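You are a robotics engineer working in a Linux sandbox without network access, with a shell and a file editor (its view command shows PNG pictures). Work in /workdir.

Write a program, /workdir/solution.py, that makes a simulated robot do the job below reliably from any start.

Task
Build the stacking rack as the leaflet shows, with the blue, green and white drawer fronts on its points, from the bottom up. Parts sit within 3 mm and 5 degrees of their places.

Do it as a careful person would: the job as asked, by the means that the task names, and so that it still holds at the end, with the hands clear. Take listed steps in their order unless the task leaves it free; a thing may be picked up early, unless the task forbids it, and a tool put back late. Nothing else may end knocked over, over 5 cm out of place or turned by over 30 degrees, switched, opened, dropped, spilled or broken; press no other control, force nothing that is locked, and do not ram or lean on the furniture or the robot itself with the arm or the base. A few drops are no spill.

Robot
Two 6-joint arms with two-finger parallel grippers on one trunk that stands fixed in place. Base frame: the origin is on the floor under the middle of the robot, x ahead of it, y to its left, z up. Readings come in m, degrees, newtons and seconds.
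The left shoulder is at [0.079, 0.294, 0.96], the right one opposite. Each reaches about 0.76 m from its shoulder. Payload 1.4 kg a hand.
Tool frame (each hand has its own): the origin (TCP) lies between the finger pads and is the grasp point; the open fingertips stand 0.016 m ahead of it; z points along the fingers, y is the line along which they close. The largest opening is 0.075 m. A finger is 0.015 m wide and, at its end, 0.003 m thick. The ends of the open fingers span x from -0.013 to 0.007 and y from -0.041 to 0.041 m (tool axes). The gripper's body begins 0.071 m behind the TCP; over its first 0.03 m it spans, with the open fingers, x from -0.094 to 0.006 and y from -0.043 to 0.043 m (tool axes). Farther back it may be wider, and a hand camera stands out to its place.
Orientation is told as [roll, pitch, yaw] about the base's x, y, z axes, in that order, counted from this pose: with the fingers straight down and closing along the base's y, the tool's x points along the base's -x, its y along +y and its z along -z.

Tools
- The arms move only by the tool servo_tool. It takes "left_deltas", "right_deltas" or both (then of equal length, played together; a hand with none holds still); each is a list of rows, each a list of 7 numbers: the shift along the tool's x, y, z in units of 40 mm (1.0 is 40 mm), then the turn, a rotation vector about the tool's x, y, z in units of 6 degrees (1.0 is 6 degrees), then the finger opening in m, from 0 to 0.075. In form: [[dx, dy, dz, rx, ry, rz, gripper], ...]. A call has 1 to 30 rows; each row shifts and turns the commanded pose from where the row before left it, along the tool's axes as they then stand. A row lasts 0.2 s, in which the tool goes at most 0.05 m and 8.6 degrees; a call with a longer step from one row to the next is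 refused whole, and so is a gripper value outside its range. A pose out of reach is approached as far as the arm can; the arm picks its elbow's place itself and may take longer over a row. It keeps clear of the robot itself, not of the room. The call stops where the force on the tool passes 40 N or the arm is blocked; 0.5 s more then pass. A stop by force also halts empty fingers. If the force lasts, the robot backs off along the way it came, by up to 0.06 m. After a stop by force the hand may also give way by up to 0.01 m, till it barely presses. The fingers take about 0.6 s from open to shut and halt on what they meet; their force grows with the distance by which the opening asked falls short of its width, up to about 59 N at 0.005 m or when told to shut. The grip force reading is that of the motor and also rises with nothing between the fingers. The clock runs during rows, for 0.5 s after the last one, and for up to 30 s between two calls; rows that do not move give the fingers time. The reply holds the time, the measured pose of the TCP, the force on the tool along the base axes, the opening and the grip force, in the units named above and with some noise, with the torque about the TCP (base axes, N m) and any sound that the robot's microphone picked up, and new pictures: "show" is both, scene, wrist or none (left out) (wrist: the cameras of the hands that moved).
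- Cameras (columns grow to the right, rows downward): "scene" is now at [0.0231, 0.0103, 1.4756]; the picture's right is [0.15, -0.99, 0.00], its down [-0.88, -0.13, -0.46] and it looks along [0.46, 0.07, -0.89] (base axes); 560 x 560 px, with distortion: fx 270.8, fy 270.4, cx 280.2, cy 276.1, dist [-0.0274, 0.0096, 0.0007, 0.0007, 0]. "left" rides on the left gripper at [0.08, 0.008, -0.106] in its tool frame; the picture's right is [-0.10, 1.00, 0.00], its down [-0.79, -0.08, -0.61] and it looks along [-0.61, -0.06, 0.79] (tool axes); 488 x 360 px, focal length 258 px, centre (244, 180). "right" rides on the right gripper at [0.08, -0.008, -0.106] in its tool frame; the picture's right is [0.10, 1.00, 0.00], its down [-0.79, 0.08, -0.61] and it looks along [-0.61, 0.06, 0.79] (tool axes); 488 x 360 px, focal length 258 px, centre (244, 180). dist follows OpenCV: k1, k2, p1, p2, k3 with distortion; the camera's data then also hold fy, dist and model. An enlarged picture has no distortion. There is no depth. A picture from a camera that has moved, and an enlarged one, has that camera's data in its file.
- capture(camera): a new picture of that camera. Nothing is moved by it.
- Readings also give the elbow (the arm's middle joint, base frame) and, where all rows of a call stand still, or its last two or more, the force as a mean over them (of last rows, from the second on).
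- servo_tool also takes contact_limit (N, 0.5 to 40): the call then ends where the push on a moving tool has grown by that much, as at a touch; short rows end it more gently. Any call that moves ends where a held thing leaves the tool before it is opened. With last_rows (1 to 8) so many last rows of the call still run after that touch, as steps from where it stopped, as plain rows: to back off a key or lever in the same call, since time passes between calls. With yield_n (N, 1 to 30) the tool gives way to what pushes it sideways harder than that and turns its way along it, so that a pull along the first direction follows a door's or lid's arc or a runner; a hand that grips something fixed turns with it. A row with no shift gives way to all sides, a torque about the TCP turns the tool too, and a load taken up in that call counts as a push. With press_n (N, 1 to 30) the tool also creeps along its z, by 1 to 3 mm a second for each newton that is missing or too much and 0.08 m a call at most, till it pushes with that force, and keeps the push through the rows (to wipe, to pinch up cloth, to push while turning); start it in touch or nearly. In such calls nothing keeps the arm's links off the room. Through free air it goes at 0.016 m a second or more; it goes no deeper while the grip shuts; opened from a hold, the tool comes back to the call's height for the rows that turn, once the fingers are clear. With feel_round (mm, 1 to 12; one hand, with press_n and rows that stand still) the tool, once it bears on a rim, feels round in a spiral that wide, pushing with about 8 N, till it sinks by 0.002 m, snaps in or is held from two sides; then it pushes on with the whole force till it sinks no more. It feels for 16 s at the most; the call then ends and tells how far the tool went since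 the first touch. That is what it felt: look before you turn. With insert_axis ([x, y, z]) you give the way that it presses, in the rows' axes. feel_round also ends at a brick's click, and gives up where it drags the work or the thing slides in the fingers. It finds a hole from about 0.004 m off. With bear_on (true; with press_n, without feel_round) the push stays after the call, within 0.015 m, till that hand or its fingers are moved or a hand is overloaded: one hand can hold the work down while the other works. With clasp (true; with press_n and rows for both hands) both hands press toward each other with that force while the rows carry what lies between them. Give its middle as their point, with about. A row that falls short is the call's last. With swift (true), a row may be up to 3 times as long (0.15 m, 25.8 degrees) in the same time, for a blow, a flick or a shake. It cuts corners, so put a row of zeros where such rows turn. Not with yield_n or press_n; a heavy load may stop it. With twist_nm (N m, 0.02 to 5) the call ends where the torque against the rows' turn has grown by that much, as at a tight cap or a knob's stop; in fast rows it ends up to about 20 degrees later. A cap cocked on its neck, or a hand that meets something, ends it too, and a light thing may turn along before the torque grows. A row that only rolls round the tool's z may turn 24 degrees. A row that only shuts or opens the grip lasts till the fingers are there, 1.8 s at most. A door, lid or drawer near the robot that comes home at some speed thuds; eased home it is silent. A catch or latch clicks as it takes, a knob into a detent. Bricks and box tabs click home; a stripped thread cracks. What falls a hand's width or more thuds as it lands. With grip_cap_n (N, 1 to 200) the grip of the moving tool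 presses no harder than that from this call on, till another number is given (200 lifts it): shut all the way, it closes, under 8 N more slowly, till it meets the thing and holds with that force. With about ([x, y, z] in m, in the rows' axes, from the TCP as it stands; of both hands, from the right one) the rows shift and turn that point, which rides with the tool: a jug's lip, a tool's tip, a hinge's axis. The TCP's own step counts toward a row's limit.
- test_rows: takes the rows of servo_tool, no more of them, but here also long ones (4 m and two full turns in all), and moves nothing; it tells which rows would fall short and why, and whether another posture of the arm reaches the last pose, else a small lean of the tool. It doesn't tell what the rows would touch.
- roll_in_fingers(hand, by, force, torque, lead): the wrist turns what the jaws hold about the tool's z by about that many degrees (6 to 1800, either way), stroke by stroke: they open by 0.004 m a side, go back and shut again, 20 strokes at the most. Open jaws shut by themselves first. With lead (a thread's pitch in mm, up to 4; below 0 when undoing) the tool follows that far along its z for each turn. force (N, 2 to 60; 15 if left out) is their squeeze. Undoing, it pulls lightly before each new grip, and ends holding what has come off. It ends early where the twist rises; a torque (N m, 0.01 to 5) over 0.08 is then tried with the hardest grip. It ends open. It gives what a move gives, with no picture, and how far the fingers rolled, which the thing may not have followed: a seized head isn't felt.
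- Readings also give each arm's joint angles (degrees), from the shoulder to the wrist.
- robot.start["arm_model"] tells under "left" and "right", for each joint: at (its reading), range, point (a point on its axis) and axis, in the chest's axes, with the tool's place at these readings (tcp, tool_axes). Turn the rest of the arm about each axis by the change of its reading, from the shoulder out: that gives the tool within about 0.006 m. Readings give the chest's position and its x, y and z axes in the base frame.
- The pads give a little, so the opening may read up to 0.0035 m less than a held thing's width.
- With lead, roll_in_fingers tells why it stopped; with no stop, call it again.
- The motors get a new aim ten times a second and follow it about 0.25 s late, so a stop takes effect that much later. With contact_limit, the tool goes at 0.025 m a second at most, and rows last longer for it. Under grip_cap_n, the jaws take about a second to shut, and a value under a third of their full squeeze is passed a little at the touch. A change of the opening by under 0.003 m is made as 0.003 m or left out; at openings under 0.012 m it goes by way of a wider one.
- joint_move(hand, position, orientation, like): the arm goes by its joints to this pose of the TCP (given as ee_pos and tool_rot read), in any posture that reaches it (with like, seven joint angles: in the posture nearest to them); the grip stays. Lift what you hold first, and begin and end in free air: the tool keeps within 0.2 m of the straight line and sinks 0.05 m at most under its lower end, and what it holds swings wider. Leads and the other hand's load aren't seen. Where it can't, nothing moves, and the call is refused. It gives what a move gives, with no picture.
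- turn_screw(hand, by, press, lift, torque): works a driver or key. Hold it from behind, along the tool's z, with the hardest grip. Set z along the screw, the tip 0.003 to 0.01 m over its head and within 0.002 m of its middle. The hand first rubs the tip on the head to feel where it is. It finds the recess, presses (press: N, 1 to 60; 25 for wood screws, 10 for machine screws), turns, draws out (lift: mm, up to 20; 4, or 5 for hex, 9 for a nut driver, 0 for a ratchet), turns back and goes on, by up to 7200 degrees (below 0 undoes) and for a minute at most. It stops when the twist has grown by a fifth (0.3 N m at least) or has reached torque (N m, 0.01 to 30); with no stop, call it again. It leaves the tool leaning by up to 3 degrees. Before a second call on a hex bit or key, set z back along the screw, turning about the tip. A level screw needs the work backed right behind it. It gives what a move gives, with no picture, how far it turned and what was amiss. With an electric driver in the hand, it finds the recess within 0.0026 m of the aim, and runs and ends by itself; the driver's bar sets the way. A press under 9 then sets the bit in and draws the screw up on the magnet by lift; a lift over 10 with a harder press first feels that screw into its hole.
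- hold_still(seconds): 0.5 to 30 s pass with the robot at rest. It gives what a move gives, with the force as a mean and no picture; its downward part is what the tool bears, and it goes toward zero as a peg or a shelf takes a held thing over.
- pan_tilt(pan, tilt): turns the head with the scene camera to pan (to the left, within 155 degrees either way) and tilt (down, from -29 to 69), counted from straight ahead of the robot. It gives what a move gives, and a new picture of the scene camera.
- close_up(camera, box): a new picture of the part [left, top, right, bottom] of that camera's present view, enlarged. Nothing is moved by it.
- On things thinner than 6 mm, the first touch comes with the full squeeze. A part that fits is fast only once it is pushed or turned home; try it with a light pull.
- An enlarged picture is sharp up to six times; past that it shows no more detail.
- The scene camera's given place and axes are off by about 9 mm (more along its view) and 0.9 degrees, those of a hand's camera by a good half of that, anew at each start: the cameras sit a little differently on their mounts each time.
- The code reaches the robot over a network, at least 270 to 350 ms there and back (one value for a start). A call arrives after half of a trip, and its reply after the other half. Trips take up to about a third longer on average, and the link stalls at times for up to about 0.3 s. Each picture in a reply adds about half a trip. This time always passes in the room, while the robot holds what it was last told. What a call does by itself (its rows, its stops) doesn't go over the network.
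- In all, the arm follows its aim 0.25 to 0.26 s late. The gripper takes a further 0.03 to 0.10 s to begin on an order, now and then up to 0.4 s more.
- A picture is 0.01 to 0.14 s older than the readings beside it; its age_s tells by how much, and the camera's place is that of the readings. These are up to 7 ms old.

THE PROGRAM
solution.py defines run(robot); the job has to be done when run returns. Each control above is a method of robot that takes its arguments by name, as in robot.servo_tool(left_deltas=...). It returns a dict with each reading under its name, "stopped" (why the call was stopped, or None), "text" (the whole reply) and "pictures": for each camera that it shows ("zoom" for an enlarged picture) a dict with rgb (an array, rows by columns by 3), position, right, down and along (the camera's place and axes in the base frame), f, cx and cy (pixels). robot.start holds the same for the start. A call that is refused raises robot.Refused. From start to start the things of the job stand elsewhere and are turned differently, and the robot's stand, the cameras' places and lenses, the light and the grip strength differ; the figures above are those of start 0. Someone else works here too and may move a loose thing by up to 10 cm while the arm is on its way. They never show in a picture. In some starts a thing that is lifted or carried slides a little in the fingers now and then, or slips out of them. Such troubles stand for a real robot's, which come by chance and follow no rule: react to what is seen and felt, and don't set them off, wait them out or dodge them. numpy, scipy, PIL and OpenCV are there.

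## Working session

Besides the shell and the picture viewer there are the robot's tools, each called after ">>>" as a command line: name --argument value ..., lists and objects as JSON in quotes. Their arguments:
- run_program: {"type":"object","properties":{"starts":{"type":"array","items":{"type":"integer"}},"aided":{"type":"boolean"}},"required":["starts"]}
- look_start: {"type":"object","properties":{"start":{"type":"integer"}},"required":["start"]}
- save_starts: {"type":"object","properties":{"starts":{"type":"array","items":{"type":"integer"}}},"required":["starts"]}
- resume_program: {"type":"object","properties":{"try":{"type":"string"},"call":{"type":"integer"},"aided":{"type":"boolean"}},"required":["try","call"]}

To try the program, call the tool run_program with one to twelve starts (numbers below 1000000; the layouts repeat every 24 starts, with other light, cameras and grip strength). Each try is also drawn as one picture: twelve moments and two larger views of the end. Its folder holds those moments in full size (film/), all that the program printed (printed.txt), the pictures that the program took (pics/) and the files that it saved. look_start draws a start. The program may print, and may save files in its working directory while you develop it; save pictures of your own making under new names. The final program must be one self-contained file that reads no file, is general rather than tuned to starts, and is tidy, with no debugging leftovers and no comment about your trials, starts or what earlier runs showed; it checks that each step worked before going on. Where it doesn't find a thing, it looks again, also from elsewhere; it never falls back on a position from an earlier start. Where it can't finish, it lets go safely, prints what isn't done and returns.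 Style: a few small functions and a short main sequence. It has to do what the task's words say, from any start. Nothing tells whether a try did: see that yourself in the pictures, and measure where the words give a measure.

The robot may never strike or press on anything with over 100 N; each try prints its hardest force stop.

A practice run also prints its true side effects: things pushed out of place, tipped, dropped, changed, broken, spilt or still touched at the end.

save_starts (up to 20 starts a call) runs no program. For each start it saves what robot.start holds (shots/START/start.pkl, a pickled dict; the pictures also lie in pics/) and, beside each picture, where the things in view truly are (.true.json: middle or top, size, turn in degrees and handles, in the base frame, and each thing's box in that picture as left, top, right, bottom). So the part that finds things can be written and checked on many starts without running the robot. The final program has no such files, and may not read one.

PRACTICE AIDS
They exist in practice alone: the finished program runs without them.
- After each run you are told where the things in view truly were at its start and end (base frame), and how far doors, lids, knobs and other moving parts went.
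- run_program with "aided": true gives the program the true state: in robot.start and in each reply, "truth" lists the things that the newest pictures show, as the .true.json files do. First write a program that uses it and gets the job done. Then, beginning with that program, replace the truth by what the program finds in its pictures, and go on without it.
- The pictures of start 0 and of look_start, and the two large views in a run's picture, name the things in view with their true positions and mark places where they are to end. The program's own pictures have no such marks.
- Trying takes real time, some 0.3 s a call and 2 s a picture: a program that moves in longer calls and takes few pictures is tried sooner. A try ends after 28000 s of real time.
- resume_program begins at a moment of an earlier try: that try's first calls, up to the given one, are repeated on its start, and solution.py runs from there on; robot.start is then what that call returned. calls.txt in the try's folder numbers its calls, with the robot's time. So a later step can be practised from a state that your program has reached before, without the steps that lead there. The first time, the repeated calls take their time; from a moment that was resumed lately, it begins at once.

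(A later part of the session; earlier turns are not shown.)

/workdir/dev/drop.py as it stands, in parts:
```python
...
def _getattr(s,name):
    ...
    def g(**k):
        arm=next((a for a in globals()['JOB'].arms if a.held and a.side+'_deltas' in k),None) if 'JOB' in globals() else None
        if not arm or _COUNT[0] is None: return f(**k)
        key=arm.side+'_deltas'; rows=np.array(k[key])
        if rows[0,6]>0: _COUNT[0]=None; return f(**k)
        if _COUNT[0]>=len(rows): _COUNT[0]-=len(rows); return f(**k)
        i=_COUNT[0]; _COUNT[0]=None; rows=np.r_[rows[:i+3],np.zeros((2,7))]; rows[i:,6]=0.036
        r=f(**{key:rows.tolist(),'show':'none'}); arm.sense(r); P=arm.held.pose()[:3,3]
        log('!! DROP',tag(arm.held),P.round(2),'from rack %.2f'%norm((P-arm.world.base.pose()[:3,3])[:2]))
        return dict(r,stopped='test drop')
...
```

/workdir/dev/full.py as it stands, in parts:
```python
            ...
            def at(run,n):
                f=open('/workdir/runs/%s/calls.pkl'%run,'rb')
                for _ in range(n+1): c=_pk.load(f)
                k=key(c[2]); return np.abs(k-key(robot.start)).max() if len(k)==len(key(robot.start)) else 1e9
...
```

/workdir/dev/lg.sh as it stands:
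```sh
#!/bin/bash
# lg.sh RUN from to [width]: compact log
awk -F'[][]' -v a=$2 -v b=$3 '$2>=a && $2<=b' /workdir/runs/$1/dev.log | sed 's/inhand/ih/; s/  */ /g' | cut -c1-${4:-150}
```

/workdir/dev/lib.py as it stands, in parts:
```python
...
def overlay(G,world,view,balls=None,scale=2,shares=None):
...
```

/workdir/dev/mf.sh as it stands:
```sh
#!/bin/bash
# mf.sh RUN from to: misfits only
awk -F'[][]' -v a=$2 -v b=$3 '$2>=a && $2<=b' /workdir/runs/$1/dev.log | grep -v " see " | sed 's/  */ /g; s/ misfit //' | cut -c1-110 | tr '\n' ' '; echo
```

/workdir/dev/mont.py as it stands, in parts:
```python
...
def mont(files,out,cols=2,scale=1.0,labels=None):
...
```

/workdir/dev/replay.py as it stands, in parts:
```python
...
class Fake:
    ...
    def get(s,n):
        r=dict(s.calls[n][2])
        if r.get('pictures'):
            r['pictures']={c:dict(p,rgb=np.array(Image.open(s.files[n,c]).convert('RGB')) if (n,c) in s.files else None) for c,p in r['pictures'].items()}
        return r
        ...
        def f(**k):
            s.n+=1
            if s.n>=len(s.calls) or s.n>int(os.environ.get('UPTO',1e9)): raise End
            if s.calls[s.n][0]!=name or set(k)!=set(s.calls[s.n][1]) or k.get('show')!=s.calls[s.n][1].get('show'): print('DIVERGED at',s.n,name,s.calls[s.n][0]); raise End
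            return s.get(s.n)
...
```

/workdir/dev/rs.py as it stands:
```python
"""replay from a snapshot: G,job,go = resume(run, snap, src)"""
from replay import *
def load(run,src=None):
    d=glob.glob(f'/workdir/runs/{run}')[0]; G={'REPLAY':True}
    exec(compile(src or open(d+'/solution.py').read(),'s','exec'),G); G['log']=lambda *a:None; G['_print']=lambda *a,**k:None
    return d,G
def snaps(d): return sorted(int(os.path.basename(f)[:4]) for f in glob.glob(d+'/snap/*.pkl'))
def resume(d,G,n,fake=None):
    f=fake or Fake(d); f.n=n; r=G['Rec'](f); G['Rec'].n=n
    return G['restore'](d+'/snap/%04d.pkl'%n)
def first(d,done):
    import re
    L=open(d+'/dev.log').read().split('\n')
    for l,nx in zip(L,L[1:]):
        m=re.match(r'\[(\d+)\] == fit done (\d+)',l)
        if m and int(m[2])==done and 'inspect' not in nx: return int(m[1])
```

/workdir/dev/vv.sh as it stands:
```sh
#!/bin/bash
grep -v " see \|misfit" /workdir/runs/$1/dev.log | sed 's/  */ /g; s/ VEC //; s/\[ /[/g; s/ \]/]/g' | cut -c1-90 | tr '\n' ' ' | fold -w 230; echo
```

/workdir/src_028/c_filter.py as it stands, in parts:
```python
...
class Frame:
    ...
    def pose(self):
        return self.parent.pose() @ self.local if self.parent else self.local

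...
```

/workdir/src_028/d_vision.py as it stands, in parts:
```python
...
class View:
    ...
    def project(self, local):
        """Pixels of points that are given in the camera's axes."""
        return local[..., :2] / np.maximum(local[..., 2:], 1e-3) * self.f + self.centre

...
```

>>> run_program --starts '[192,193,194,195,196,197,198,199]' --aided true

```text
start 192: the program ran to its end; ended at 1660 s after 874 calls; force stops 0; side effects: none; picture: runs/028_start192/film.png
truly, at the start (base frame, m): rack base middle [0.588, 0.299, 0.764], turned -93.0 degrees; pointed rail middle [0.446, 0.032, 0.751], turned 77.0 degrees; pointed rail middle [0.564, -0.056, 0.751], turned -94.0 degrees; blue slab front middle [0.524, 0.576, 0.761], turned -86.0 degrees; rack post middle [0.37, -0.079, 0.785], turned -122.0 degrees; rack post middle [0.426, -0.054, 0.785], turned -61.0 degrees; rack post middle [0.517, -0.158, 0.785], turned -93.0 degrees; rack post middle [0.627, -0.151, 0.785], turned -101.0 degrees; pointed rail middle [0.486, 0.101, 0.751], turned -90.0 degrees; pointed rail middle [0.446, -0.306, 0.751], turned 77.0 degrees; green slab front middle [0.655, 0.57, 0.761], turned -84.0 degrees; rack post middle [0.404, -0.131, 0.785], turned -107.0 degrees; rack post middle [0.465, -0.166, 0.785], turned -115.0 degrees; rack post middle [0.507, -0.206, 0.785], turned -89.0 degrees; rack post middle [0.653, -0.212, 0.785], turned -54.0 degrees; pointed rail middle [0.765, 0.176, 0.751], turned 44.0 degrees
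truly, at the end (base frame, m): rack base middle [0.494, 0.276, 0.764], turned -138.0 degrees; pointed rail middle [0.431, 0.219, 0.771], turned 42.0 degrees; pointed rail middle [0.558, 0.332, 0.845], turned -138.0 degrees; blue slab front middle [0.494, 0.275, 0.803], turned -138.0 degrees; rack post middle [0.6, 0.284, 0.817], turned -125.0 degrees; rack post middle [0.6, 0.284, 0.891], turned -155.0 degrees; rack post middle [0.388, 0.267, 0.817], turned 26.0 degrees; rack post middle [0.474, 0.172, 0.891], turned -65.0 degrees; pointed rail middle [0.558, 0.332, 0.771], turned -138.0 degrees; pointed rail middle [0.431, 0.219, 0.919], turned 42.0 degrees; green slab front middle [0.495, 0.276, 0.877], turned -138.0 degrees; rack post middle [0.515, 0.38, 0.817], turned 40.0 degrees; rack post middle [0.474, 0.171, 0.817], turned -117.0 degrees; rack post middle [0.516, 0.379, 0.891], turned 125.0 degrees; rack post middle [0.389, 0.267, 0.891], turned 7.0 degrees; pointed rail middle [0.431, 0.219, 0.845], turned 42.0 degrees
[181] Trouble: the left arm fell short: test drop.
[264] Trouble: the left arm fell short: test drop.
[404] Trouble: the left arm fell short: test drop.
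[523] Trouble: the left arm fell short: test drop.
[546] Trouble: the left arm fell short: test drop.
[573] Trouble: a rail was not to be seen.
[599] Trouble: a rail was not to be seen.
[619] Trouble: a rail was not to be seen.
[651] Trouble: a rail was not to be seen.
[677] Trouble: a rail was not to be seen.
[752] Trouble: a rail was not to be seen.
[827] Trouble: a rail was not to be seen.
[841] Trouble: a rail was not to be seen.
[873] Trouble: a rail was not to be seen.
[873] Giving up: the work makes no headway.
[874] Not fitted: rail, white front, tie, tie.

start 193: the program ran to its end; ended at 168 s after 102 calls; force stops 0; side effects: none; picture: runs/028_start193/film.png
truly, at the start (base frame, m): rack base middle [0.511, 0.203, 0.764], turned -97.0 degrees; pointed rail middle [0.293, -0.057, 0.751], turned 139.0 degrees; pointed rail middle [0.404, -0.068, 0.751], turned -3.0 degrees; blue slab front middle [0.429, 0.494, 0.761], turned -91.0 degrees; rack post middle [0.303, -0.165, 0.785], turned -85.0 degrees; rack post middle [0.386, -0.187, 0.785], turned -84.0 degrees; rack post middle [0.559, -0.199, 0.785], turned -91.0 degrees; rack post middle [0.475, -0.213, 0.785], turned -57.0 degrees; pointed rail middle [0.522, -0.346, 0.751], turned 36.0 degrees; pointed rail middle [0.473, -0.036, 0.751], turned -2.0 degrees; green slab front middle [0.579, 0.534, 0.761], turned -91.0 degrees; rack post middle [0.259, -0.22, 0.785], turned -106.0 degrees; rack post middle [0.314, -0.286, 0.785], turned -72.0 degrees; rack post middle [0.373, -0.289, 0.785], turned -110.0 degrees; rack post middle [0.4, -0.242, 0.785], turned -75.0 degrees; pointed rail middle [0.531, -0.071, 0.751], turned 175.0 degrees
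truly, at the end (base frame, m): rack base middle [0.511, 0.203, 0.764], turned -97.0 degrees; pointed rail middle [0.293, -0.057, 0.751], turned 139.0 degrees; pointed rail middle [0.404, -0.068, 0.751], turned -3.0 degrees; blue slab front middle [0.429, 0.494, 0.761], turned -91.0 degrees; rack post middle [0.303, -0.165, 0.785], turned -85.0 degrees; rack post middle [0.386, -0.187, 0.785], turned -84.0 degrees; rack post middle [0.559, -0.199, 0.785], turned -91.0 degrees; rack post middle [0.475, -0.213, 0.785], turned -57.0 degrees; pointed rail middle [0.522, -0.346, 0.751], turned 36.0 degrees; pointed rail middle [0.473, -0.036, 0.751], turned -2.0 degrees; green slab front middle [0.579, 0.534, 0.761], turned -91.0 degrees; rack post middle [0.259, -0.22, 0.785], turned -106.0 degrees; rack post middle [0.314, -0.286, 0.785], turned -72.0 degrees; rack post middle [0.373, -0.289, 0.785], turned -110.0 degrees; rack post middle [0.4, -0.242, 0.785], turned -75.0 degrees; pointed rail middle [0.531, -0.071, 0.751], turned 175.0 degrees
[39] Trouble: the left arm fell short: test drop.
[48] Trouble: a tie that lies on its side is out of reach.
[54] Trouble: a tie that lies on its side is out of reach.
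[60] Trouble: a tie that lies on its side is out of reach.
[66] Trouble: a tie that lies on its side is out of reach.
[72] Trouble: a tie that lies on its side is out of reach.
[78] Trouble: a tie that lies on its side is out of reach.
[84] Trouble: a tie that lies on its side is out of reach.
[90] Trouble: a tie that lies on its side is out of reach.
[96] Trouble: a tie that lies on its side is out of reach.
[102] Trouble: a tie that lies on its side is out of reach.
[102] Giving up: the work makes no headway.
[102] Not fitted: rail, rail, blue front, post, post, post, post, rail, rail, green front, post, post, post, post, rail, rail, white front, tie, tie.

start 194: the program ran to its end; ended at 1335 s after 608 calls; force stops 0; side effects: none; picture: runs/028_start194/film.png
truly, at the start (base frame, m): rack base middle [0.51, 0.265, 0.764], turned -91.0 degrees; pointed rail middle [0.337, -0.011, 0.751], turned -1.0 degrees; pointed rail middle [0.441, 0.049, 0.751], turned 12.0 degrees; blue slab front middle [0.473, 0.554, 0.761], turned -89.0 degrees; rack post middle [0.451, -0.068, 0.785], turned -108.0 degrees; rack post middle [0.376, -0.139, 0.785], turned -107.0 degrees; rack post middle [0.46, -0.132, 0.785], turned -86.0 degrees; rack post middle [0.602, -0.062, 0.785], turned -119.0 degrees; pointed rail middle [0.702, 0.044, 0.751], turned -6.0 degrees; pointed rail middle [0.503, 0.033, 0.751], turned 2.0 degrees; green slab front middle [0.624, 0.575, 0.761], turned -86.0 degrees; rack post middle [0.297, -0.127, 0.785], turned -103.0 degrees; rack post middle [0.426, -0.243, 0.785], turned -69.0 degrees; rack post middle [0.626, -0.135, 0.785], turned -101.0 degrees; rack post middle [0.536, -0.209, 0.785], turned -67.0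 degrees; pointed rail middle [0.613, 0.054, 0.751], turned -1.0 degrees
truly, at the end (base frame, m): rack base middle [0.479, 0.33, 0.764], turned -126.0 degrees; pointed rail middle [0.529, 0.399, 0.771], turned 54.0 degrees; pointed rail middle [0.334, 0.165, 0.752], turned -160.0 degrees; blue slab front middle [0.478, 0.33, 0.803], turned -126.0 degrees; rack post middle [0.477, 0.436, 0.817], turned 52.0 degrees; rack post middle [0.481, 0.224, 0.817], turned -84.0 degrees; rack post middle [0.377, 0.299, 0.817], turned 20.0 degrees; rack post middle [0.602, -0.062, 0.785], turned -119.0 degrees; pointed rail middle [0.702, 0.044, 0.751], turned -6.0 degrees; pointed rail middle [0.428, 0.262, 0.771], turned 54.0 degrees; green slab front middle [0.624, 0.575, 0.761], turned -86.0 degrees; rack post middle [0.58, 0.361, 0.817], turned -48.0 degrees; rack post middle [0.426, -0.243, 0.785], turned -69.0 degrees; rack post middle [0.626, -0.135, 0.785], turned -101.0 degrees; rack post middle [0.536, -0.209, 0.785], turned -67.0 degrees; pointed rail middle [0.613, 0.054, 0.751], turned -1.0 degrees
[96] Trouble: the rail is not where it was expected.
[135] Trouble: the left arm fell short: test drop.
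[186] Trouble: the rail lies on another face.
[196] Trouble: the rail lies on another face.
[206] Trouble: the rail lies on another face.
[216] Trouble: the rail lies on another face.
[226] Trouble: the rail lies on another face.
[236] Trouble: the rail lies on another face.
[246] Trouble: the rail lies on another face.
[256] Trouble: the rail lies on another face.
[266] Trouble: the rail lies on another face.
[276] Trouble: the rail lies on another face.
[286] Trouble: the rail lies on another face.
[342] Trouble: the rail is not where it was expected.
[429] Trouble: the left arm fell short: test drop.
[478] Trouble: the left arm fell short: test drop.
[507] Trouble: the rail lies on another face.
[517] Trouble: the rail is not where it was expected.
[527] Trouble: the rail is not where it was expected.
[537] Trouble: the rail lies on another face.
[547] Trouble: the rail is not where it was expected.
[557] Trouble: the rail is not where it was expected.
[567] Trouble: the rail is not where it was expected.
[577] Trouble: the rail is not where it was expected.
[587] Trouble: the rail is not where it was expected.
[597] Trouble: the rail is not where it was expected.
[607] Trouble: the rail is not where it was expected.
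[607] Giving up: the work makes no headway.
[608] Not fitted: rail, green front, post, post, post, post, rail, rail, white front, tie, tie.

start 195: the program ran to its end; ended at 1547 s after 1061 calls; force stops 0; side effects: none; picture: runs/028_start195/film.png
truly, at the start (base frame, m): rack base middle [0.495, 0.3, 0.764], turned -90.0 degrees; pointed rail middle [0.356, 0.051, 0.751], turned 19.0 degrees; pointed rail middle [0.286, -0.004, 0.751], turned 1.0 degrees; blue slab front middle [0.479, 0.636, 0.761], turned -87.0 degrees; rack post middle [0.344, -0.107, 0.785], turned -118.0 degrees; rack post middle [0.446, -0.108, 0.785], turned -99.0 degrees; rack post middle [0.509, -0.094, 0.785], turned -107.0 degrees; rack post middle [0.558, -0.102, 0.785], turned -77.0 degrees; pointed rail middle [0.457, 0.013, 0.751], turned 156.0 degrees; pointed rail middle [0.75, 0.241, 0.751], turned -112.0 degrees; green slab front middle [0.62, 0.657, 0.761], turned -101.0 degrees; rack post middle [0.35, -0.172, 0.785], turned -80.0 degrees; rack post middle [0.491, -0.198, 0.785], turned -86.0 degrees; rack post middle [0.618, -0.15, 0.785], turned -67.0 degrees; rack post middle [0.569, -0.163, 0.785], turned -77.0 degrees; pointed rail middle [0.549, 0.037, 0.751], turned 169.0 degrees
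truly, at the end (base frame, m): rack base middle [0.454, 0.336, 0.764], turned -115.0 degrees; pointed rail middle [0.515, 0.466, 0.749], turned -111.0 degrees; pointed rail middle [0.491, 0.413, 0.771], turned 65.0 degrees; blue slab front middle [0.455, 0.337, 0.803], turned -115.0 degrees; rack post middle [0.549, 0.386, 0.817], turned -77.0 degrees; rack post middle [0.476, 0.232, 0.817], turned -36.0 degrees; rack post middle [0.433, 0.44, 0.817], turned 32.0 degrees; rack post middle [0.361, 0.287, 0.817], turned 46.0 degrees; pointed rail middle [0.418, 0.259, 0.771], turned -115.0 degrees; pointed rail middle [0.75, 0.241, 0.751], turned -112.0 degrees; green slab front middle [0.449, 0.338, 0.877], turned -114.0 degrees; rack post middle [0.442, 0.045, 0.751], turned -75.0 degrees; rack post middle [0.491, -0.198, 0.785], turned -86.0 degrees; rack post middle [0.618, -0.15, 0.785], turned -67.0 degrees; rack post middle [0.569, -0.163, 0.785], turned -77.0 degrees; pointed rail middle [0.491, 0.414, 0.845], turned -115.0 degrees
 of reach.
[282] Trouble: a rail that lies on its side is out of reach.
[288] Trouble: a rail that lies on its side is out of reach.
[294] Trouble: a rail that lies on its side is out of reach.
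[300] Trouble: a rail that lies on its side is out of reach.
[306] Trouble: a rail that lies on its side is out of reach.
[312] Trouble: a rail that lies on its side is out of reach.
[342] Trouble: the left arm fell short: test drop.
[435] Trouble: a rail that lies on its side is out of reach.
[441] Trouble: a rail that lies on its side is out of reach.
[447] Trouble: a rail that lies on its side is out of reach.
[453] Trouble: a rail that lies on its side is out of reach.
[459] Trouble: a rail that lies on its side is out of reach.
[465] Trouble: a rail that lies on its side is out of reach.
[471] Trouble: a rail that lies on its side is out of reach.
[477] Trouble: a rail that lies on its side is out of reach.
[483] Trouble: a rail that lies on its side is out of reach.
[489] Trouble: a rail that lies on its side is out of reach.
[495] Trouble: a rail that lies on its side is out of reach.
[512] Trouble: the left arm fell short: test drop.
[563] Trouble: a rail that lies on its side is out of reach.
[569] Trouble: a rail that lies on its side is out of reach.
[575] Trouble: a rail that lies on its side is out of reach.
[581] Trouble: a rail that lies on its side is out of reach.
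[587] Trouble: a rail that lies on its side is out of reach.
[593] Trouble: a rail that lies on its side is out of reach.
[599] Trouble: a rail that lies on its side is out of reach.
[605] Trouble: a rail that lies on its side is out of reach.
[611] Trouble: a rail that lies on its side is out of reach.
[617] Trouble: a rail that lies on its side is out of reach.
[623] Trouble: a rail that lies on its side is out of reach.
[642] Trouble: the left arm fell short: test drop.
[681] Trouble: a green front was not to be seen.
[719] Trouble: a green front was not to be seen.
[757] Trouble: a green front was not to be seen.
[789] Trouble: a green front was not to be seen.
[833] Trouble: a green front was not to be seen.
[871] Trouble: a green front was not to be seen.
[903] Trouble: a green front was not to be seen.
[941] Trouble: a green front was not to be seen.
[1022] Trouble: a green front was not to be seen.
[1060] Trouble: a green front was not to be seen.
[1060] Giving up: the work makes no headway.
[1061] Not fitted: green front, post, post, post, post, rail, rail, white front, tie, tie.

start 196: the program ran to its end; ended at 1492 s after 803 calls; force stops 0; side effects: none; picture: runs/028_start196/film.png
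truly, at the start (base frame, m): rack base middle [0.57, 0.265, 0.764], turned 2.0 degrees; pointed rail middle [0.325, 0.021, 0.751], turned 6.0 degrees; pointed rail middle [0.396, 0.04, 0.751], turned 1.0 degrees; blue slab front middle [0.472, 0.659, 0.761], turned -87.0 degrees; rack post middle [0.339, -0.092, 0.785], turned -86.0 degrees; rack post middle [0.407, -0.104, 0.785], turned -94.0 degrees; rack post middle [0.544, 0.013, 0.785], turned -88.0 degrees; rack post middle [0.59, 0.027, 0.785], turned -115.0 degrees; pointed rail middle [0.452, -0.004, 0.751], turned -2.0 degrees; pointed rail middle [0.5, 0.018, 0.751], turned -2.0 degrees; green slab front middle [0.615, 0.641, 0.761], turned -74.0 degrees; rack post middle [0.364, -0.19, 0.785], turned -90.0 degrees; rack post middle [0.41, -0.195, 0.785], turned -115.0 degrees; rack post middle [0.537, -0.095, 0.785], turned -100.0 degrees; rack post middle [0.496, -0.166, 0.785], turned -94.0 degrees; pointed rail middle [0.739, 0.093, 0.751], turned -130.0 degrees
truly, at the end (base frame, m): rack base middle [0.487, 0.268, 0.764], turned 36.0 degrees; pointed rail middle [0.418, 0.217, 0.771], turned 36.0 degrees; pointed rail middle [0.556, 0.318, 0.771], turned 36.0 degrees; blue slab front middle [0.486, 0.268, 0.803], turned -144.0 degrees; rack post middle [0.39, -0.004, 0.751], turned 46.0 degrees; rack post middle [0.492, 0.125, 0.751], turned 161.0 degrees; rack post middle [0.518, 0.369, 0.817], turned 19.0 degrees; rack post middle [0.427, 0.24, 0.812], turned -65.0 degrees; pointed rail middle [0.556, 0.318, 0.845], turned 36.0 degrees; pointed rail middle [0.418, 0.218, 0.845], turned 36.0 degrees; green slab front middle [0.487, 0.268, 0.877], turned -144.0 degrees; rack post middle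 [0.593, 0.266, 0.817], turned -114.0 degrees; rack post middle [0.38, 0.269, 0.817], turned 31.0 degrees; rack post middle [0.456, 0.166, 0.817], turned -79.0 degrees; rack post middle [0.594, 0.266, 0.891], turned -99.0 degrees; pointed rail middle [0.739, 0.093, 0.751], turned -130.0 degrees
[171] Trouble: the left arm fell short: test drop.
[193] Trouble: the left arm fell short: test drop.
[247] Trouble: the left arm fell short: test drop.
[272] Trouble: the left arm fell short: test drop.
[341] Trouble: a post is out of reach.
[347] Trouble: a post is out of reach.
[353] Trouble: a post is out of reach.
[359] Trouble: a post is out of reach.
[365] Trouble: a post is out of reach.
[371] Trouble: a post is out of reach.
[377] Trouble: a post is out of reach.
[383] Trouble: a post is out of reach.
[389] Trouble: a post is out of reach.
[395] Trouble: a post is out of reach.
[401] Trouble: a post is out of reach.
[467] Trouble: a post is out of reach.
[473] Trouble: a post is out of reach.
[479] Trouble: a post is out of reach.
[485] Trouble: a post is out of reach.
[491] Trouble: a post is out of reach.
[497] Trouble: a post is out of reach.
[503] Trouble: a post is out of reach.
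[509] Trouble: a post is out of reach.
[515] Trouble: a post is out of reach.
[521] Trouble: a post is out of reach.
[527] Trouble: a post is out of reach.
[575] Trouble: the left arm fell short: test drop.
[616] Trouble: a post is out of reach.
[622] Trouble: a post is out of reach.
[628] Trouble: a post is out of reach.
[634] Trouble: a post is out of reach.
[640] Trouble: a post is out of reach.
[646] Trouble: a post is out of reach.
[652] Trouble: a post is out of reach.
[658] Trouble: a post is out of reach.
[664] Trouble: a post is out of reach.
[670] Trouble: a post is out of reach.
[676] Trouble: a post is out of reach.
[702] Trouble: the post is not where it was expected.
[712] Trouble: the post is not where it was expected.
[722] Trouble: the post is not where it was expected.
[732] Trouble: the post is not where it was expected.
[742] Trouble: the post is not where it was expected.
[752] Trouble: the post is not where it was expected.
[762] Trouble: the post is not where it was expected.
[772] Trouble: the post is not where it was expected.
[782] Trouble: the post is not where it was expected.
[792] Trouble: the post is not where it was expected.
[802] Trouble: the post is not where it was expected.
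[802] Giving up: the work makes no headway.
[803] Not fitted: post, post, post, rail, rail, white front, tie, tie.

start 197: the program ran to its end; ended at 1349 s after 722 calls; force stops 0; side effects: none; picture: runs/028_start197/film.png
truly, at the start (base frame, m): rack base middle [0.502, 0.299, 0.764], turned -92.0 degrees; pointed rail middle [0.316, 0.012, 0.751], turned 18.0 degrees; pointed rail middle [0.398, 0.024, 0.751], turned -4.0 degrees; blue slab front middle [0.492, 0.664, 0.761], turned -102.0 degrees; rack post middle [0.349, -0.108, 0.785], turned -88.0 degrees; rack post middle [0.481, -0.046, 0.785], turned -100.0 degrees; rack post middle [0.43, -0.092, 0.785], turned -75.0 degrees; rack post middle [0.549, -0.1, 0.785], turned -105.0 degrees; pointed rail middle [0.549, 0.082, 0.751], turned 29.0 degrees; pointed rail middle [0.352, -0.157, 0.751], turned 84.0 degrees; green slab front middle [0.642, 0.654, 0.761], turned -85.0 degrees; rack post middle [0.412, -0.208, 0.785], turned -87.0 degrees; rack post middle [0.487, -0.208, 0.785], turned -86.0 degrees; rack post middle [0.494, -0.118, 0.785], turned -58.0 degrees; rack post middle [0.573, -0.148, 0.785], turned -115.0 degrees; pointed rail middle [0.761, 0.082, 0.751], turned -65.0 degrees
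truly, at the end (base frame, m): rack base middle [0.467, 0.364, 0.764], turned -127.0 degrees; pointed rail middle [0.518, 0.432, 0.771], turned 53.0 degrees; pointed rail middle [0.415, 0.297, 0.771], turned 53.0 degrees; blue slab front middle [0.466, 0.364, 0.803], turned -127.0 degrees; rack post middle [0.467, 0.471, 0.817], turned 42.0 degrees; rack post middle [0.49, 0.221, 0.751], turned -63.0 degrees; rack post middle [0.365, 0.335, 0.817], turned -17.0 degrees; pointed rail middle [0.519, 0.432, 0.845], turned 53.0 degrees; pointed rail middle [0.416, 0.296, 0.845], turned 53.0 degrees; green slab front middle [0.467, 0.364, 0.877], turned -127.0 degrees; rack post middle [0.681, 0.196, 0.751], turned -159.0 degrees; rack post middle [0.569, 0.394, 0.891], turned -75.0 degrees; rack post middle [0.467, 0.258, 0.817], turned -48.0 degrees; rack post middle [0.467, 0.47, 0.891], turned 17.0 degrees; pointed rail middle [0.761, 0.082, 0.751], turned -65.0 degrees; pointed rail middle [0.751, 0.237, 0.751], turned -30.0 degrees
[227] Trouble: the left arm fell short: test drop.
[252] Trouble: the left arm fell short: test drop.
[302] Trouble: the left arm fell short: test drop.
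[365] Trouble: a post is out of reach.
[371] Trouble: a post is out of reach.
[377] Trouble: a post is out of reach.
[383] Trouble: a post is out of reach.
[389] Trouble: a post is out of reach.
[395] Trouble: a post is out of reach.
[401] Trouble: a post is out of reach.
[407] Trouble: a post is out of reach.
[413] Trouble: a post is out of reach.
[419] Trouble: a post is out of reach.
[425] Trouble: a post is out of reach.
[472] Trouble: a post is out of reach.
[478] Trouble: a post is out of reach.
[484] Trouble: a post is out of reach.
[490] Trouble: a post is out of reach.
[496] Trouble: a post is out of reach.
[502] Trouble: a post is out of reach.
[508] Trouble: a post is out of reach.
[514] Trouble: a post is out of reach.
[520] Trouble: a post is out of reach.
[526] Trouble: a post is out of reach.
[532] Trouble: a post is out of reach.
[559] Trouble: a post is out of reach.
[565] Trouble: a post is out of reach.
[571] Trouble: a post is out of reach.
[577] Trouble: a post is out of reach.
[583] Trouble: a post is out of reach.
[589] Trouble: a post is out of reach.
[595] Trouble: a post is out of reach.
[601] Trouble: a post is out of reach.
[607] Trouble: a post is out of reach.
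[613] Trouble: a post is out of reach.
[619] Trouble: a post is out of reach.
[660] Trouble: a post is out of reach.
[668] Trouble: a post is out of reach.
[674] Trouble: a post is out of reach.
[680] Trouble: a post is out of reach.
[686] Trouble: a post is out of reach.
[692] Trouble: a post is out of reach.
[698] Trouble: a post is out of reach.
[704] Trouble: a post is out of reach.
[710] Trouble: a post is out of reach.
[716] Trouble: a post is out of reach.
[722] Trouble: a post is out of reach.
[722] Giving up: the work makes no headway.
[722] Not fitted: post, post, rail, rail, white front, tie, tie.

start 198: the program ran to its end; ended at 500 s after 241 calls; force stops 0; side effects: none; picture: runs/028_start198/film.png
truly, at the start (base frame, m): rack base middle [0.547, 0.224, 0.764], turned -89.0 degrees; pointed rail middle [0.362, 0.011, 0.751], turned -9.0 degrees; pointed rail middle [0.397, -0.354, 0.751], turned 127.0 degrees; blue slab front middle [0.513, 0.502, 0.761], turned -90.0 degrees; rack post middle [0.366, -0.168, 0.785], turned -110.0 degrees; rack post middle [0.551, -0.073, 0.785], turned -117.0 degrees; rack post middle [0.629, -0.059, 0.785], turned -122.0 degrees; rack post middle [0.717, -0.099, 0.785], turned -56.0 degrees; pointed rail middle [0.456, -0.027, 0.751], turned 27.0 degrees; pointed rail middle [0.673, 0.19, 0.751], turned -174.0 degrees; green slab front middle [0.635, 0.485, 0.761], turned -82.0 degrees; rack post middle [0.341, -0.256, 0.785], turned -92.0 degrees; rack post middle [0.483, -0.254, 0.785], turned -104.0 degrees; rack post middle [0.536, -0.207, 0.785], turned -102.0 degrees; rack post middle [0.742, -0.221, 0.785], turned -80.0 degrees; pointed rail middle [0.639, 0.008, 0.751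], turned -77.0 degrees
truly, at the end (base frame, m): rack base middle [0.526, 0.172, 0.764], turned -63.0 degrees; pointed rail middle [0.49, 0.331, 0.755], turned -149.0 degrees; pointed rail middle [0.397, -0.354, 0.751], turned 127.0 degrees; blue slab front middle [0.516, 0.504, 0.761], turned -89.0 degrees; rack post middle [0.366, -0.168, 0.785], turned -110.0 degrees; rack post middle [0.551, -0.073, 0.785], turned -117.0 degrees; rack post middle [0.629, -0.059, 0.785], turned -122.0 degrees; rack post middle [0.717, -0.099, 0.785], turned -56.0 degrees; pointed rail middle [0.565, 0.096, 0.771], turned 117.0 degrees; pointed rail middle [0.673, 0.19, 0.751], turned -174.0 degrees; green slab front middle [0.635, 0.485, 0.761], turned -82.0 degrees; rack post middle [0.341, -0.256, 0.785], turned -92.0 degrees; rack post middle [0.483, -0.254, 0.785], turned -104.0 degrees; rack post middle [0.536, -0.207, 0.785], turned -102.0 degrees; rack post middle [0.742, -0.221, 0.785], turned -80.0 degrees; pointed rail middle [0.639, 0.008, 0.751], turned -77.0 degrees
[42] Trouble: the left arm fell short: test drop.
[123] Trouble: the left arm fell short: test drop.
[150] Trouble: the rail is not where it was expected.
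[160] Trouble: the rail is not where it was expected.
[170] Trouble: the rail is not where it was expected.
[180] Trouble: the rail is not where it was expected.
[190] Trouble: the rail is not where it was expected.
[200] Trouble: the rail is not where it was expected.
[210] Trouble: the rail is not where it was expected.
[220] Trouble: the rail is not where it was expected.
[230] Trouble: the rail is not where it was expected.
[240] Trouble: the rail is not where it was expected.
[240] Giving up: the work makes no headway.
[241] Not fitted: rail, blue front, post, post, post, post, rail, rail, green front, post, post, post, post, rail, rail, white front, tie, tie.

start 199: the program ran to its end; ended at 1208 s after 704 calls; force stops 0; side effects: none; picture: runs/028_start199/film.png
truly, at the start (base frame, m): rack base middle [0.498, 0.26, 0.764], turned 88.0 degrees; pointed rail middle [0.313, 0.093, 0.751], turned -5.0 degrees; pointed rail middle [0.375, 0.05, 0.751], turned 2.0 degrees; blue slab front middle [0.472, 0.613, 0.761], turned -91.0 degrees; rack post middle [0.325, -0.106, 0.785], turned -80.0 degrees; rack post middle [0.371, -0.072, 0.785], turned -82.0 degrees; rack post middle [0.482, -0.1, 0.785], turned -104.0 degrees; rack post middle [0.524, -0.096, 0.785], turned -80.0 degrees; pointed rail middle [0.442, 0.04, 0.751], turned 0.0 degrees; pointed rail middle [0.477, -0.228, 0.751], turned 97.0 degrees; green slab front middle [0.591, 0.658, 0.761], turned -89.0 degrees; rack post middle [0.38, -0.15, 0.785], turned -98.0 degrees; rack post middle [0.316, -0.174, 0.785], turned -101.0 degrees; rack post middle [0.592, -0.072, 0.785], turned -103.0 degrees; rack post middle [0.502, -0.161, 0.785], turned -106.0 degrees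; pointed rail middle [0.554, 0.059, 0.751], turned -116.0 degrees
truly, at the end (base frame, m): rack base middle [0.465, 0.325, 0.764], turned 53.0 degrees; pointed rail middle [0.516, 0.393, 0.771], turned 53.0 degrees; pointed rail middle [0.516, 0.393, 0.845], turned 53.0 degrees; blue slab front middle [0.466, 0.325, 0.803], turned -127.0 degrees; rack post middle [0.464, 0.431, 0.817], turned 64.0 degrees; rack post middle [0.363, 0.295, 0.817], turned -122.0 degrees; rack post middle [0.567, 0.354, 0.891], turned -69.0 degrees; pointed rail middle [0.414, 0.256, 0.771], turned 53.0 degrees; pointed rail middle [0.477, -0.228, 0.751], turned 97.0 degrees; green slab front middle [0.465, 0.325, 0.877], turned -126.0 degrees; rack post middle [0.465, 0.218, 0.817], turned -58.0 degrees; rack post middle [0.426, 0.164, 0.759], turned -21.0 degrees; rack post middle [0.465, 0.218, 0.891], turned -103.0 degrees; rack post middle [0.464, 0.431, 0.891], turned 31.0 degrees; pointed rail middle [0.414, 0.256, 0.845], turned -127.0 degrees; pointed rail middle [0.697, 0.072, 0.751], turned -9.0 degrees
[85] Trouble: the left arm fell short: test drop.
[119] Trouble: the left arm fell short: test drop.
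[185] Trouble: the left arm fell short: test drop.
[242] Trouble: the left arm fell short: test drop.
[309] Trouble: a post is out of reach.
[315] Trouble: a post is out of reach.
[321] Trouble: a post is out of reach.
[327] Trouble: a post is out of reach.
[333] Trouble: a post is out of reach.
[339] Trouble: a post is out of reach.
[345] Trouble: a post is out of reach.
[351] Trouble: a post is out of reach.
[357] Trouble: a post is out of reach.
[363] Trouble: a post is out of reach.
[369] Trouble: a post is out of reach.
[412] Trouble: a post is out of reach.
[418] Trouble: a post is out of reach.
[424] Trouble: a post is out of reach.
[430] Trouble: a post is out of reach.
[436] Trouble: a post is out of reach.
[442] Trouble: a post is out of reach.
[448] Trouble: a post is out of reach.
[454] Trouble: a post is out of reach.
[460] Trouble: a post is out of reach.
[466] Trouble: a post is out of reach.
[472] Trouble: a post is out of reach.
[528] Trouble: a post is out of reach.
[534] Trouble: a post is out of reach.
[540] Trouble: a post is out of reach.
[546] Trouble: a post is out of reach.
[552] Trouble: a post is out of reach.
[558] Trouble: a post is out of reach.
[564] Trouble: a post is out of reach.
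[570] Trouble: a post is out of reach.
[576] Trouble: a post is out of reach.
[582] Trouble: a post is out of reach.
[588] Trouble: a post is out of reach.
[642] Trouble: a post is out of reach.
[650] Trouble: a post is out of reach.
[656] Trouble: a post is out of reach.
[662] Trouble: a post is out of reach.
[668] Trouble: a post is out of reach.
[674] Trouble: a post is out of reach.
[680] Trouble: a post is out of reach.
[686] Trouble: a post is out of reach.
[692] Trouble: a post is out of reach.
[698] Trouble: a post is out of reach.
[704] Trouble: a post is out of reach.
[704] Giving up: the work makes no headway.
[704] Not fitted: post, rail, rail, white front, tie, tie.
```

```bash
cd /workdir/dev; for s in 192 193 194 195 196 197 198 199; do echo "== $s: $(grep -E "DROP|MISSING|topple" ../runs/028_start$s/dev.log | sed 's/  */ /g; s/!! DROP //; s/from rack //' | awk '{k=$0; sub(/^\[[0-9]+\]/,"",k); if(k!=p) printf "%s; ",$0; p=k}')"; done; cat > heads.py <<'E'
"""heads.py RUN:n[:x,y] ...: head mosaics with overlay, cut out about a place"""
from rs import *
ims=[];lab=[]
for a in sys.argv[1:]:
    run,n,*at=a.split(':'); n=int(n); d,G=load(run); f=Fake(d)
    n=next(i for i in range(n,len(f.calls)) if all(f.calls[i-k][0]=='close_up' and f.calls[i-k][1]['camera']=='scene' for k in range(6)))
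    job=G['restore'](d+'/snap/%04d.pkl'%min(snaps(d),key=lambda s:abs(s-n-.1))); f.n=n-6
    view=G['View'](G['mosaic'](f,'scene',(0,185,370),(90,275),190,190),job.head); z=float(os.environ.get('HZ',1.2)); W,H=eval(os.environ.get('WH','(210,160)'))
    o=overlay(G,job.world,view,G['NO_BALLS'],z,{}) if not os.environ.get('RAW') else np.array(Image.fromarray(view.rgb).resize(tuple((view.size*z).astype(int)),Image.BICUBIC))
    p=np.array([*eval(at[0]),.76]) if at else job.base.pose()[:3,3]+[0,0,.05]
    u,v=(view.project(G['apply'](G['invert'](view.camera.pose()),p[None]))[0]*z).astype(int)
    o=np.pad(o,((H,H),(W,W),(0,0))); ims.append(o[v:v+2*H,u:u+2*W]); lab.append(a[-16:])
mont(ims,'/workdir/v/a.png',min(len(ims),int(os.environ.get('COLS',3))),1,lab)
E
RAW=1 python3 heads.py 028_start192:550 028_start193:42:0.35,0.25 028_start194:500:0.36,0.2 028_start195:645 028_start196:690 028_start197:670:0.55,0.25 028_start198:145:0.5,0.28 028_start199:650:0.45,0.22
```

```text
== 192: [180] po18 [0.48 0.09 0.86] 0.19; [191] MISSING po18; [263] po18 [0.53 0.4 0.92] 0.13; [403] po15 [0.5 0.39 0.86] 0.11; [522] ra9 [0.45 0. 0.78] 0.28; [545] ra9 [0.42 0.22 0.95] 0.09; [555] MISSING ra9; 
== 193: [38] ti4 [0.43 0.25 0.88] 0.08; 
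== 194: [134] ra10 [0.43 0.27 0.79] 0.08; [428] po14 [0.38 0.3 0.8 ] 0.11; [477] ra7 [0.47 0.05 0.77] 0.29; 
== 195: [88] ra8 [0.36 0.05 0.87] 0.31; [108] ra11 [0.5 0.44 0.82] 0.11; [341] po14 [0.49 0.15 0.86] 0.19; [351] MISSING po14; [511] ra7 [0.56 0.3 0.88] 0.12; [641] gr2 [0.46 0.34 0.87] 0.01; [651] MISSING gr2; 
== 196: [170] po12 [0.46 0. 0.86] 0.27; [192] po17 [0.54 0.08 0.86] 0.20; [246] po18 [0.46 0.17 0.79] 0.11; [271] po18 [0.46 0.19 0.85] 0.08; [281] MISSING po18; [574] gr2 [0.49 0.27 0.85] 0.00; 
== 197: [226] po17 [0.47 0.47 0.79] 0.11; [251] po17 [0.54 0.26 0.86] 0.12; [301] po15 [0.45 0.09 0.85] 0.27; [311] MISSING po17; 
== 198: [41] ti4 [0.47 0.72 0.76] 0.50; [122] ra11 [0.47 0.27 0.83] 0.11; 
== 199: [84] ra8 [0.44 0.04 0.77] 0.29; [118] ra8 [0.43 0.14 0.86] 0.19; [184] po15 [0.56 0.36 0.78] 0.11; [241] po16 [0.46 0.22 0.79] 0.11; 
```

View /workdir/v/a.png

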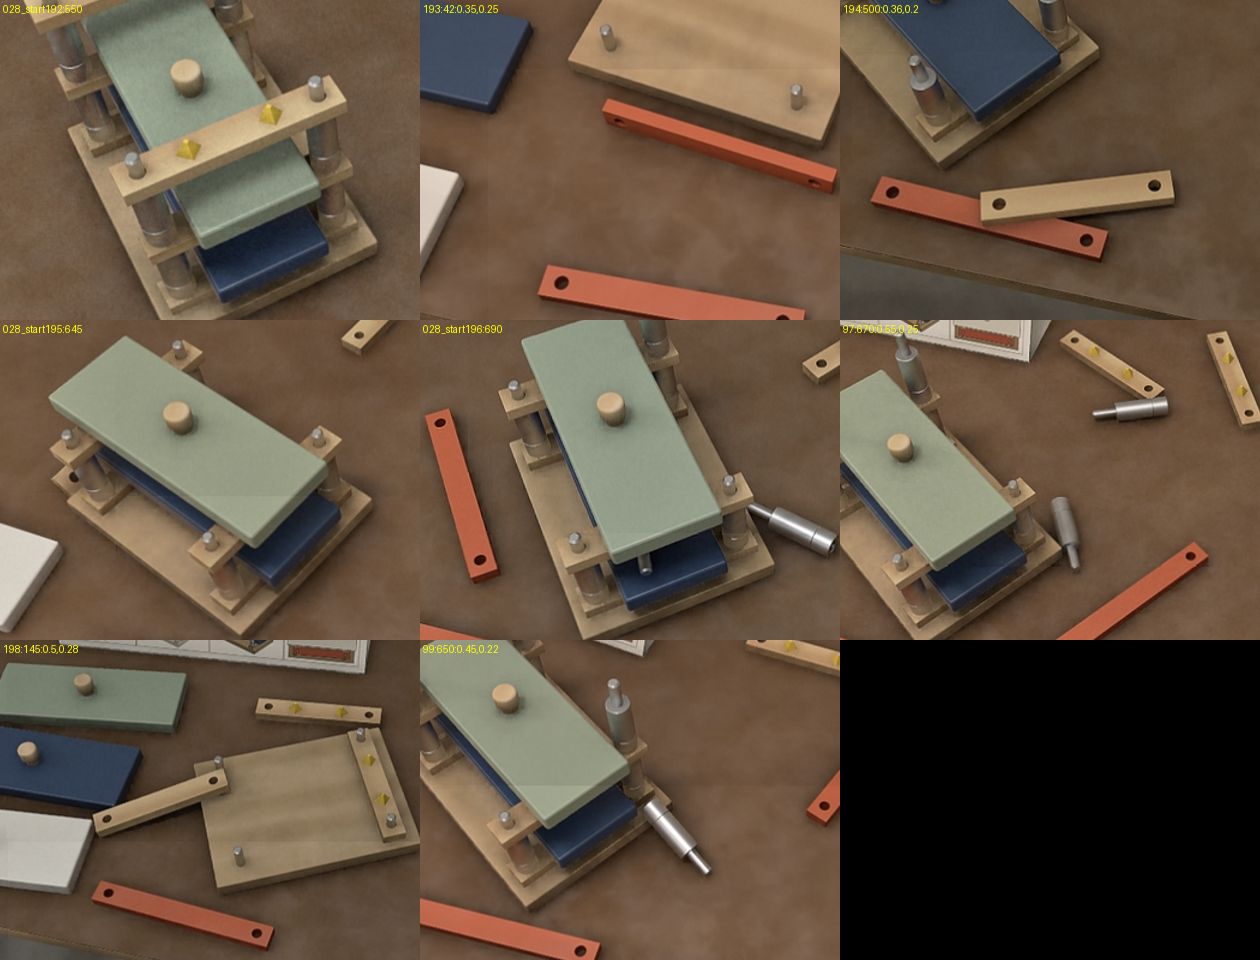

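```bash
cd /workdir/dev; ./lg.sh 028_start196 700 702 200 | cut -c1-200; ./mf.sh 028_start195 88 150 | cut -c1-900; SC=0.85 COLS=3 python3 rv.py 028_start196 702; cp ../v/a.png ../v/b.png; SC=0.85 python3 rv.py 028_start194 186;  cp ../v/a.png ../v/c.png; SC=0.85 python3 rv.py 028_start198 150; python3 -c "
from PIL import Image
I=[Image.open('/workdir/v/%s.png'%c) for c in 'bca']; c=Image.new('RGB',(sum(i.width for i in I),I[0].height))
x=0
for i in I: c.paste(i,(x,0)); x+=i.width
c.save('/workdir/v/a.png')"
```

```text
[700] see cam0.8mm/0.15 gr2:0.98 ra9:0.87 *po16:0.89
[700] misfit 0.4 -0.4
[700] == fit done 11
[700] >> clasp left po18 cost 0.6 skew 0 pitch 54 at [0.68 0.37 0.73] grip [ 0. 0. 50.] head -30 t=1271
[702] see cam0.5mm/0.18 ra9:0.94 gr2:0.98 po16:0.96 *po18:0.07
[702] !! Trouble: the post is not where it was expected.
[88] !! DROP ra8 [0.36 0.05 0.87] from rack 0.31 [89] !! Trouble: the left arm fell short: test drop. [91] == survey done 0 [98] == fit done 0 [98] >> clasp left ra11 cost 0.3 skew 0 pitch 26 at [0.35 0.05 0.73] grip [-1. 0. 20.] head -0 t=0 [107] >> put ra11 [0.49 0.42 0.76] t=245 [108] !! DROP ra11 [0.5 0.44 0.82] from rack 0.11 [109] !! Trouble: the left arm fell short: test drop. [111] == survey done 0 [118] == fit done 0 [118] >> clasp left ra8 cost 0.3 skew 0 pitch 18 at [0.29 0. 0.73] grip [ 1. 0. 20.] head -0 t=0 [127] >> put ra8 [0.49 0.42 0.76] t=286 [129] VEC [ 3.7 26. -9.3 0.1 -0.7] [130] VEC [-0.3 0.1 32.2 0. -0. ] [130]0.4 32.2 [131] VEC [ 1. 1.1 26.3 0. -0.2] [131]1.5 26.5 [131]1.5 26.5 [133] VEC [-0.1 0.3 33.9 0. 0.4] [135] VEC [ 1.4 24.5 -9.2 0.1 0.2] [136] VEC [ 1.2 1.9 35.8 0.1 -0.3] [136]2.3 36.2 [137] VEC [ 0.1 -1.2 33.3 0.2 0. ] [137]1.4 33.3 [138] VEC [ 0.6 0.2 -0.
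DIVERGED at 702 servo_tool servo_toolTraceback (most recent call last):
  File "/workdir/dev/rv.py", line 21, in <module>
    mont(ims,'/workdir/v/a.png',min(len(ims),int(os.environ.get('COLS',2))),1,lab)
    ~~~~^^^^^^^^^^^^^^^^^^^^^^^^^^^^^^^^^^^^^^^^^^^^^^^^^^^^^^^^^^^^^^^^^^^^^^^^^^
  File "/workdir/dev/mont.py", line 6, in mont
    w=max(i.width for i in ims);h=max(i.height for i in ims)
ValueError: max() iterable argument is empty
```

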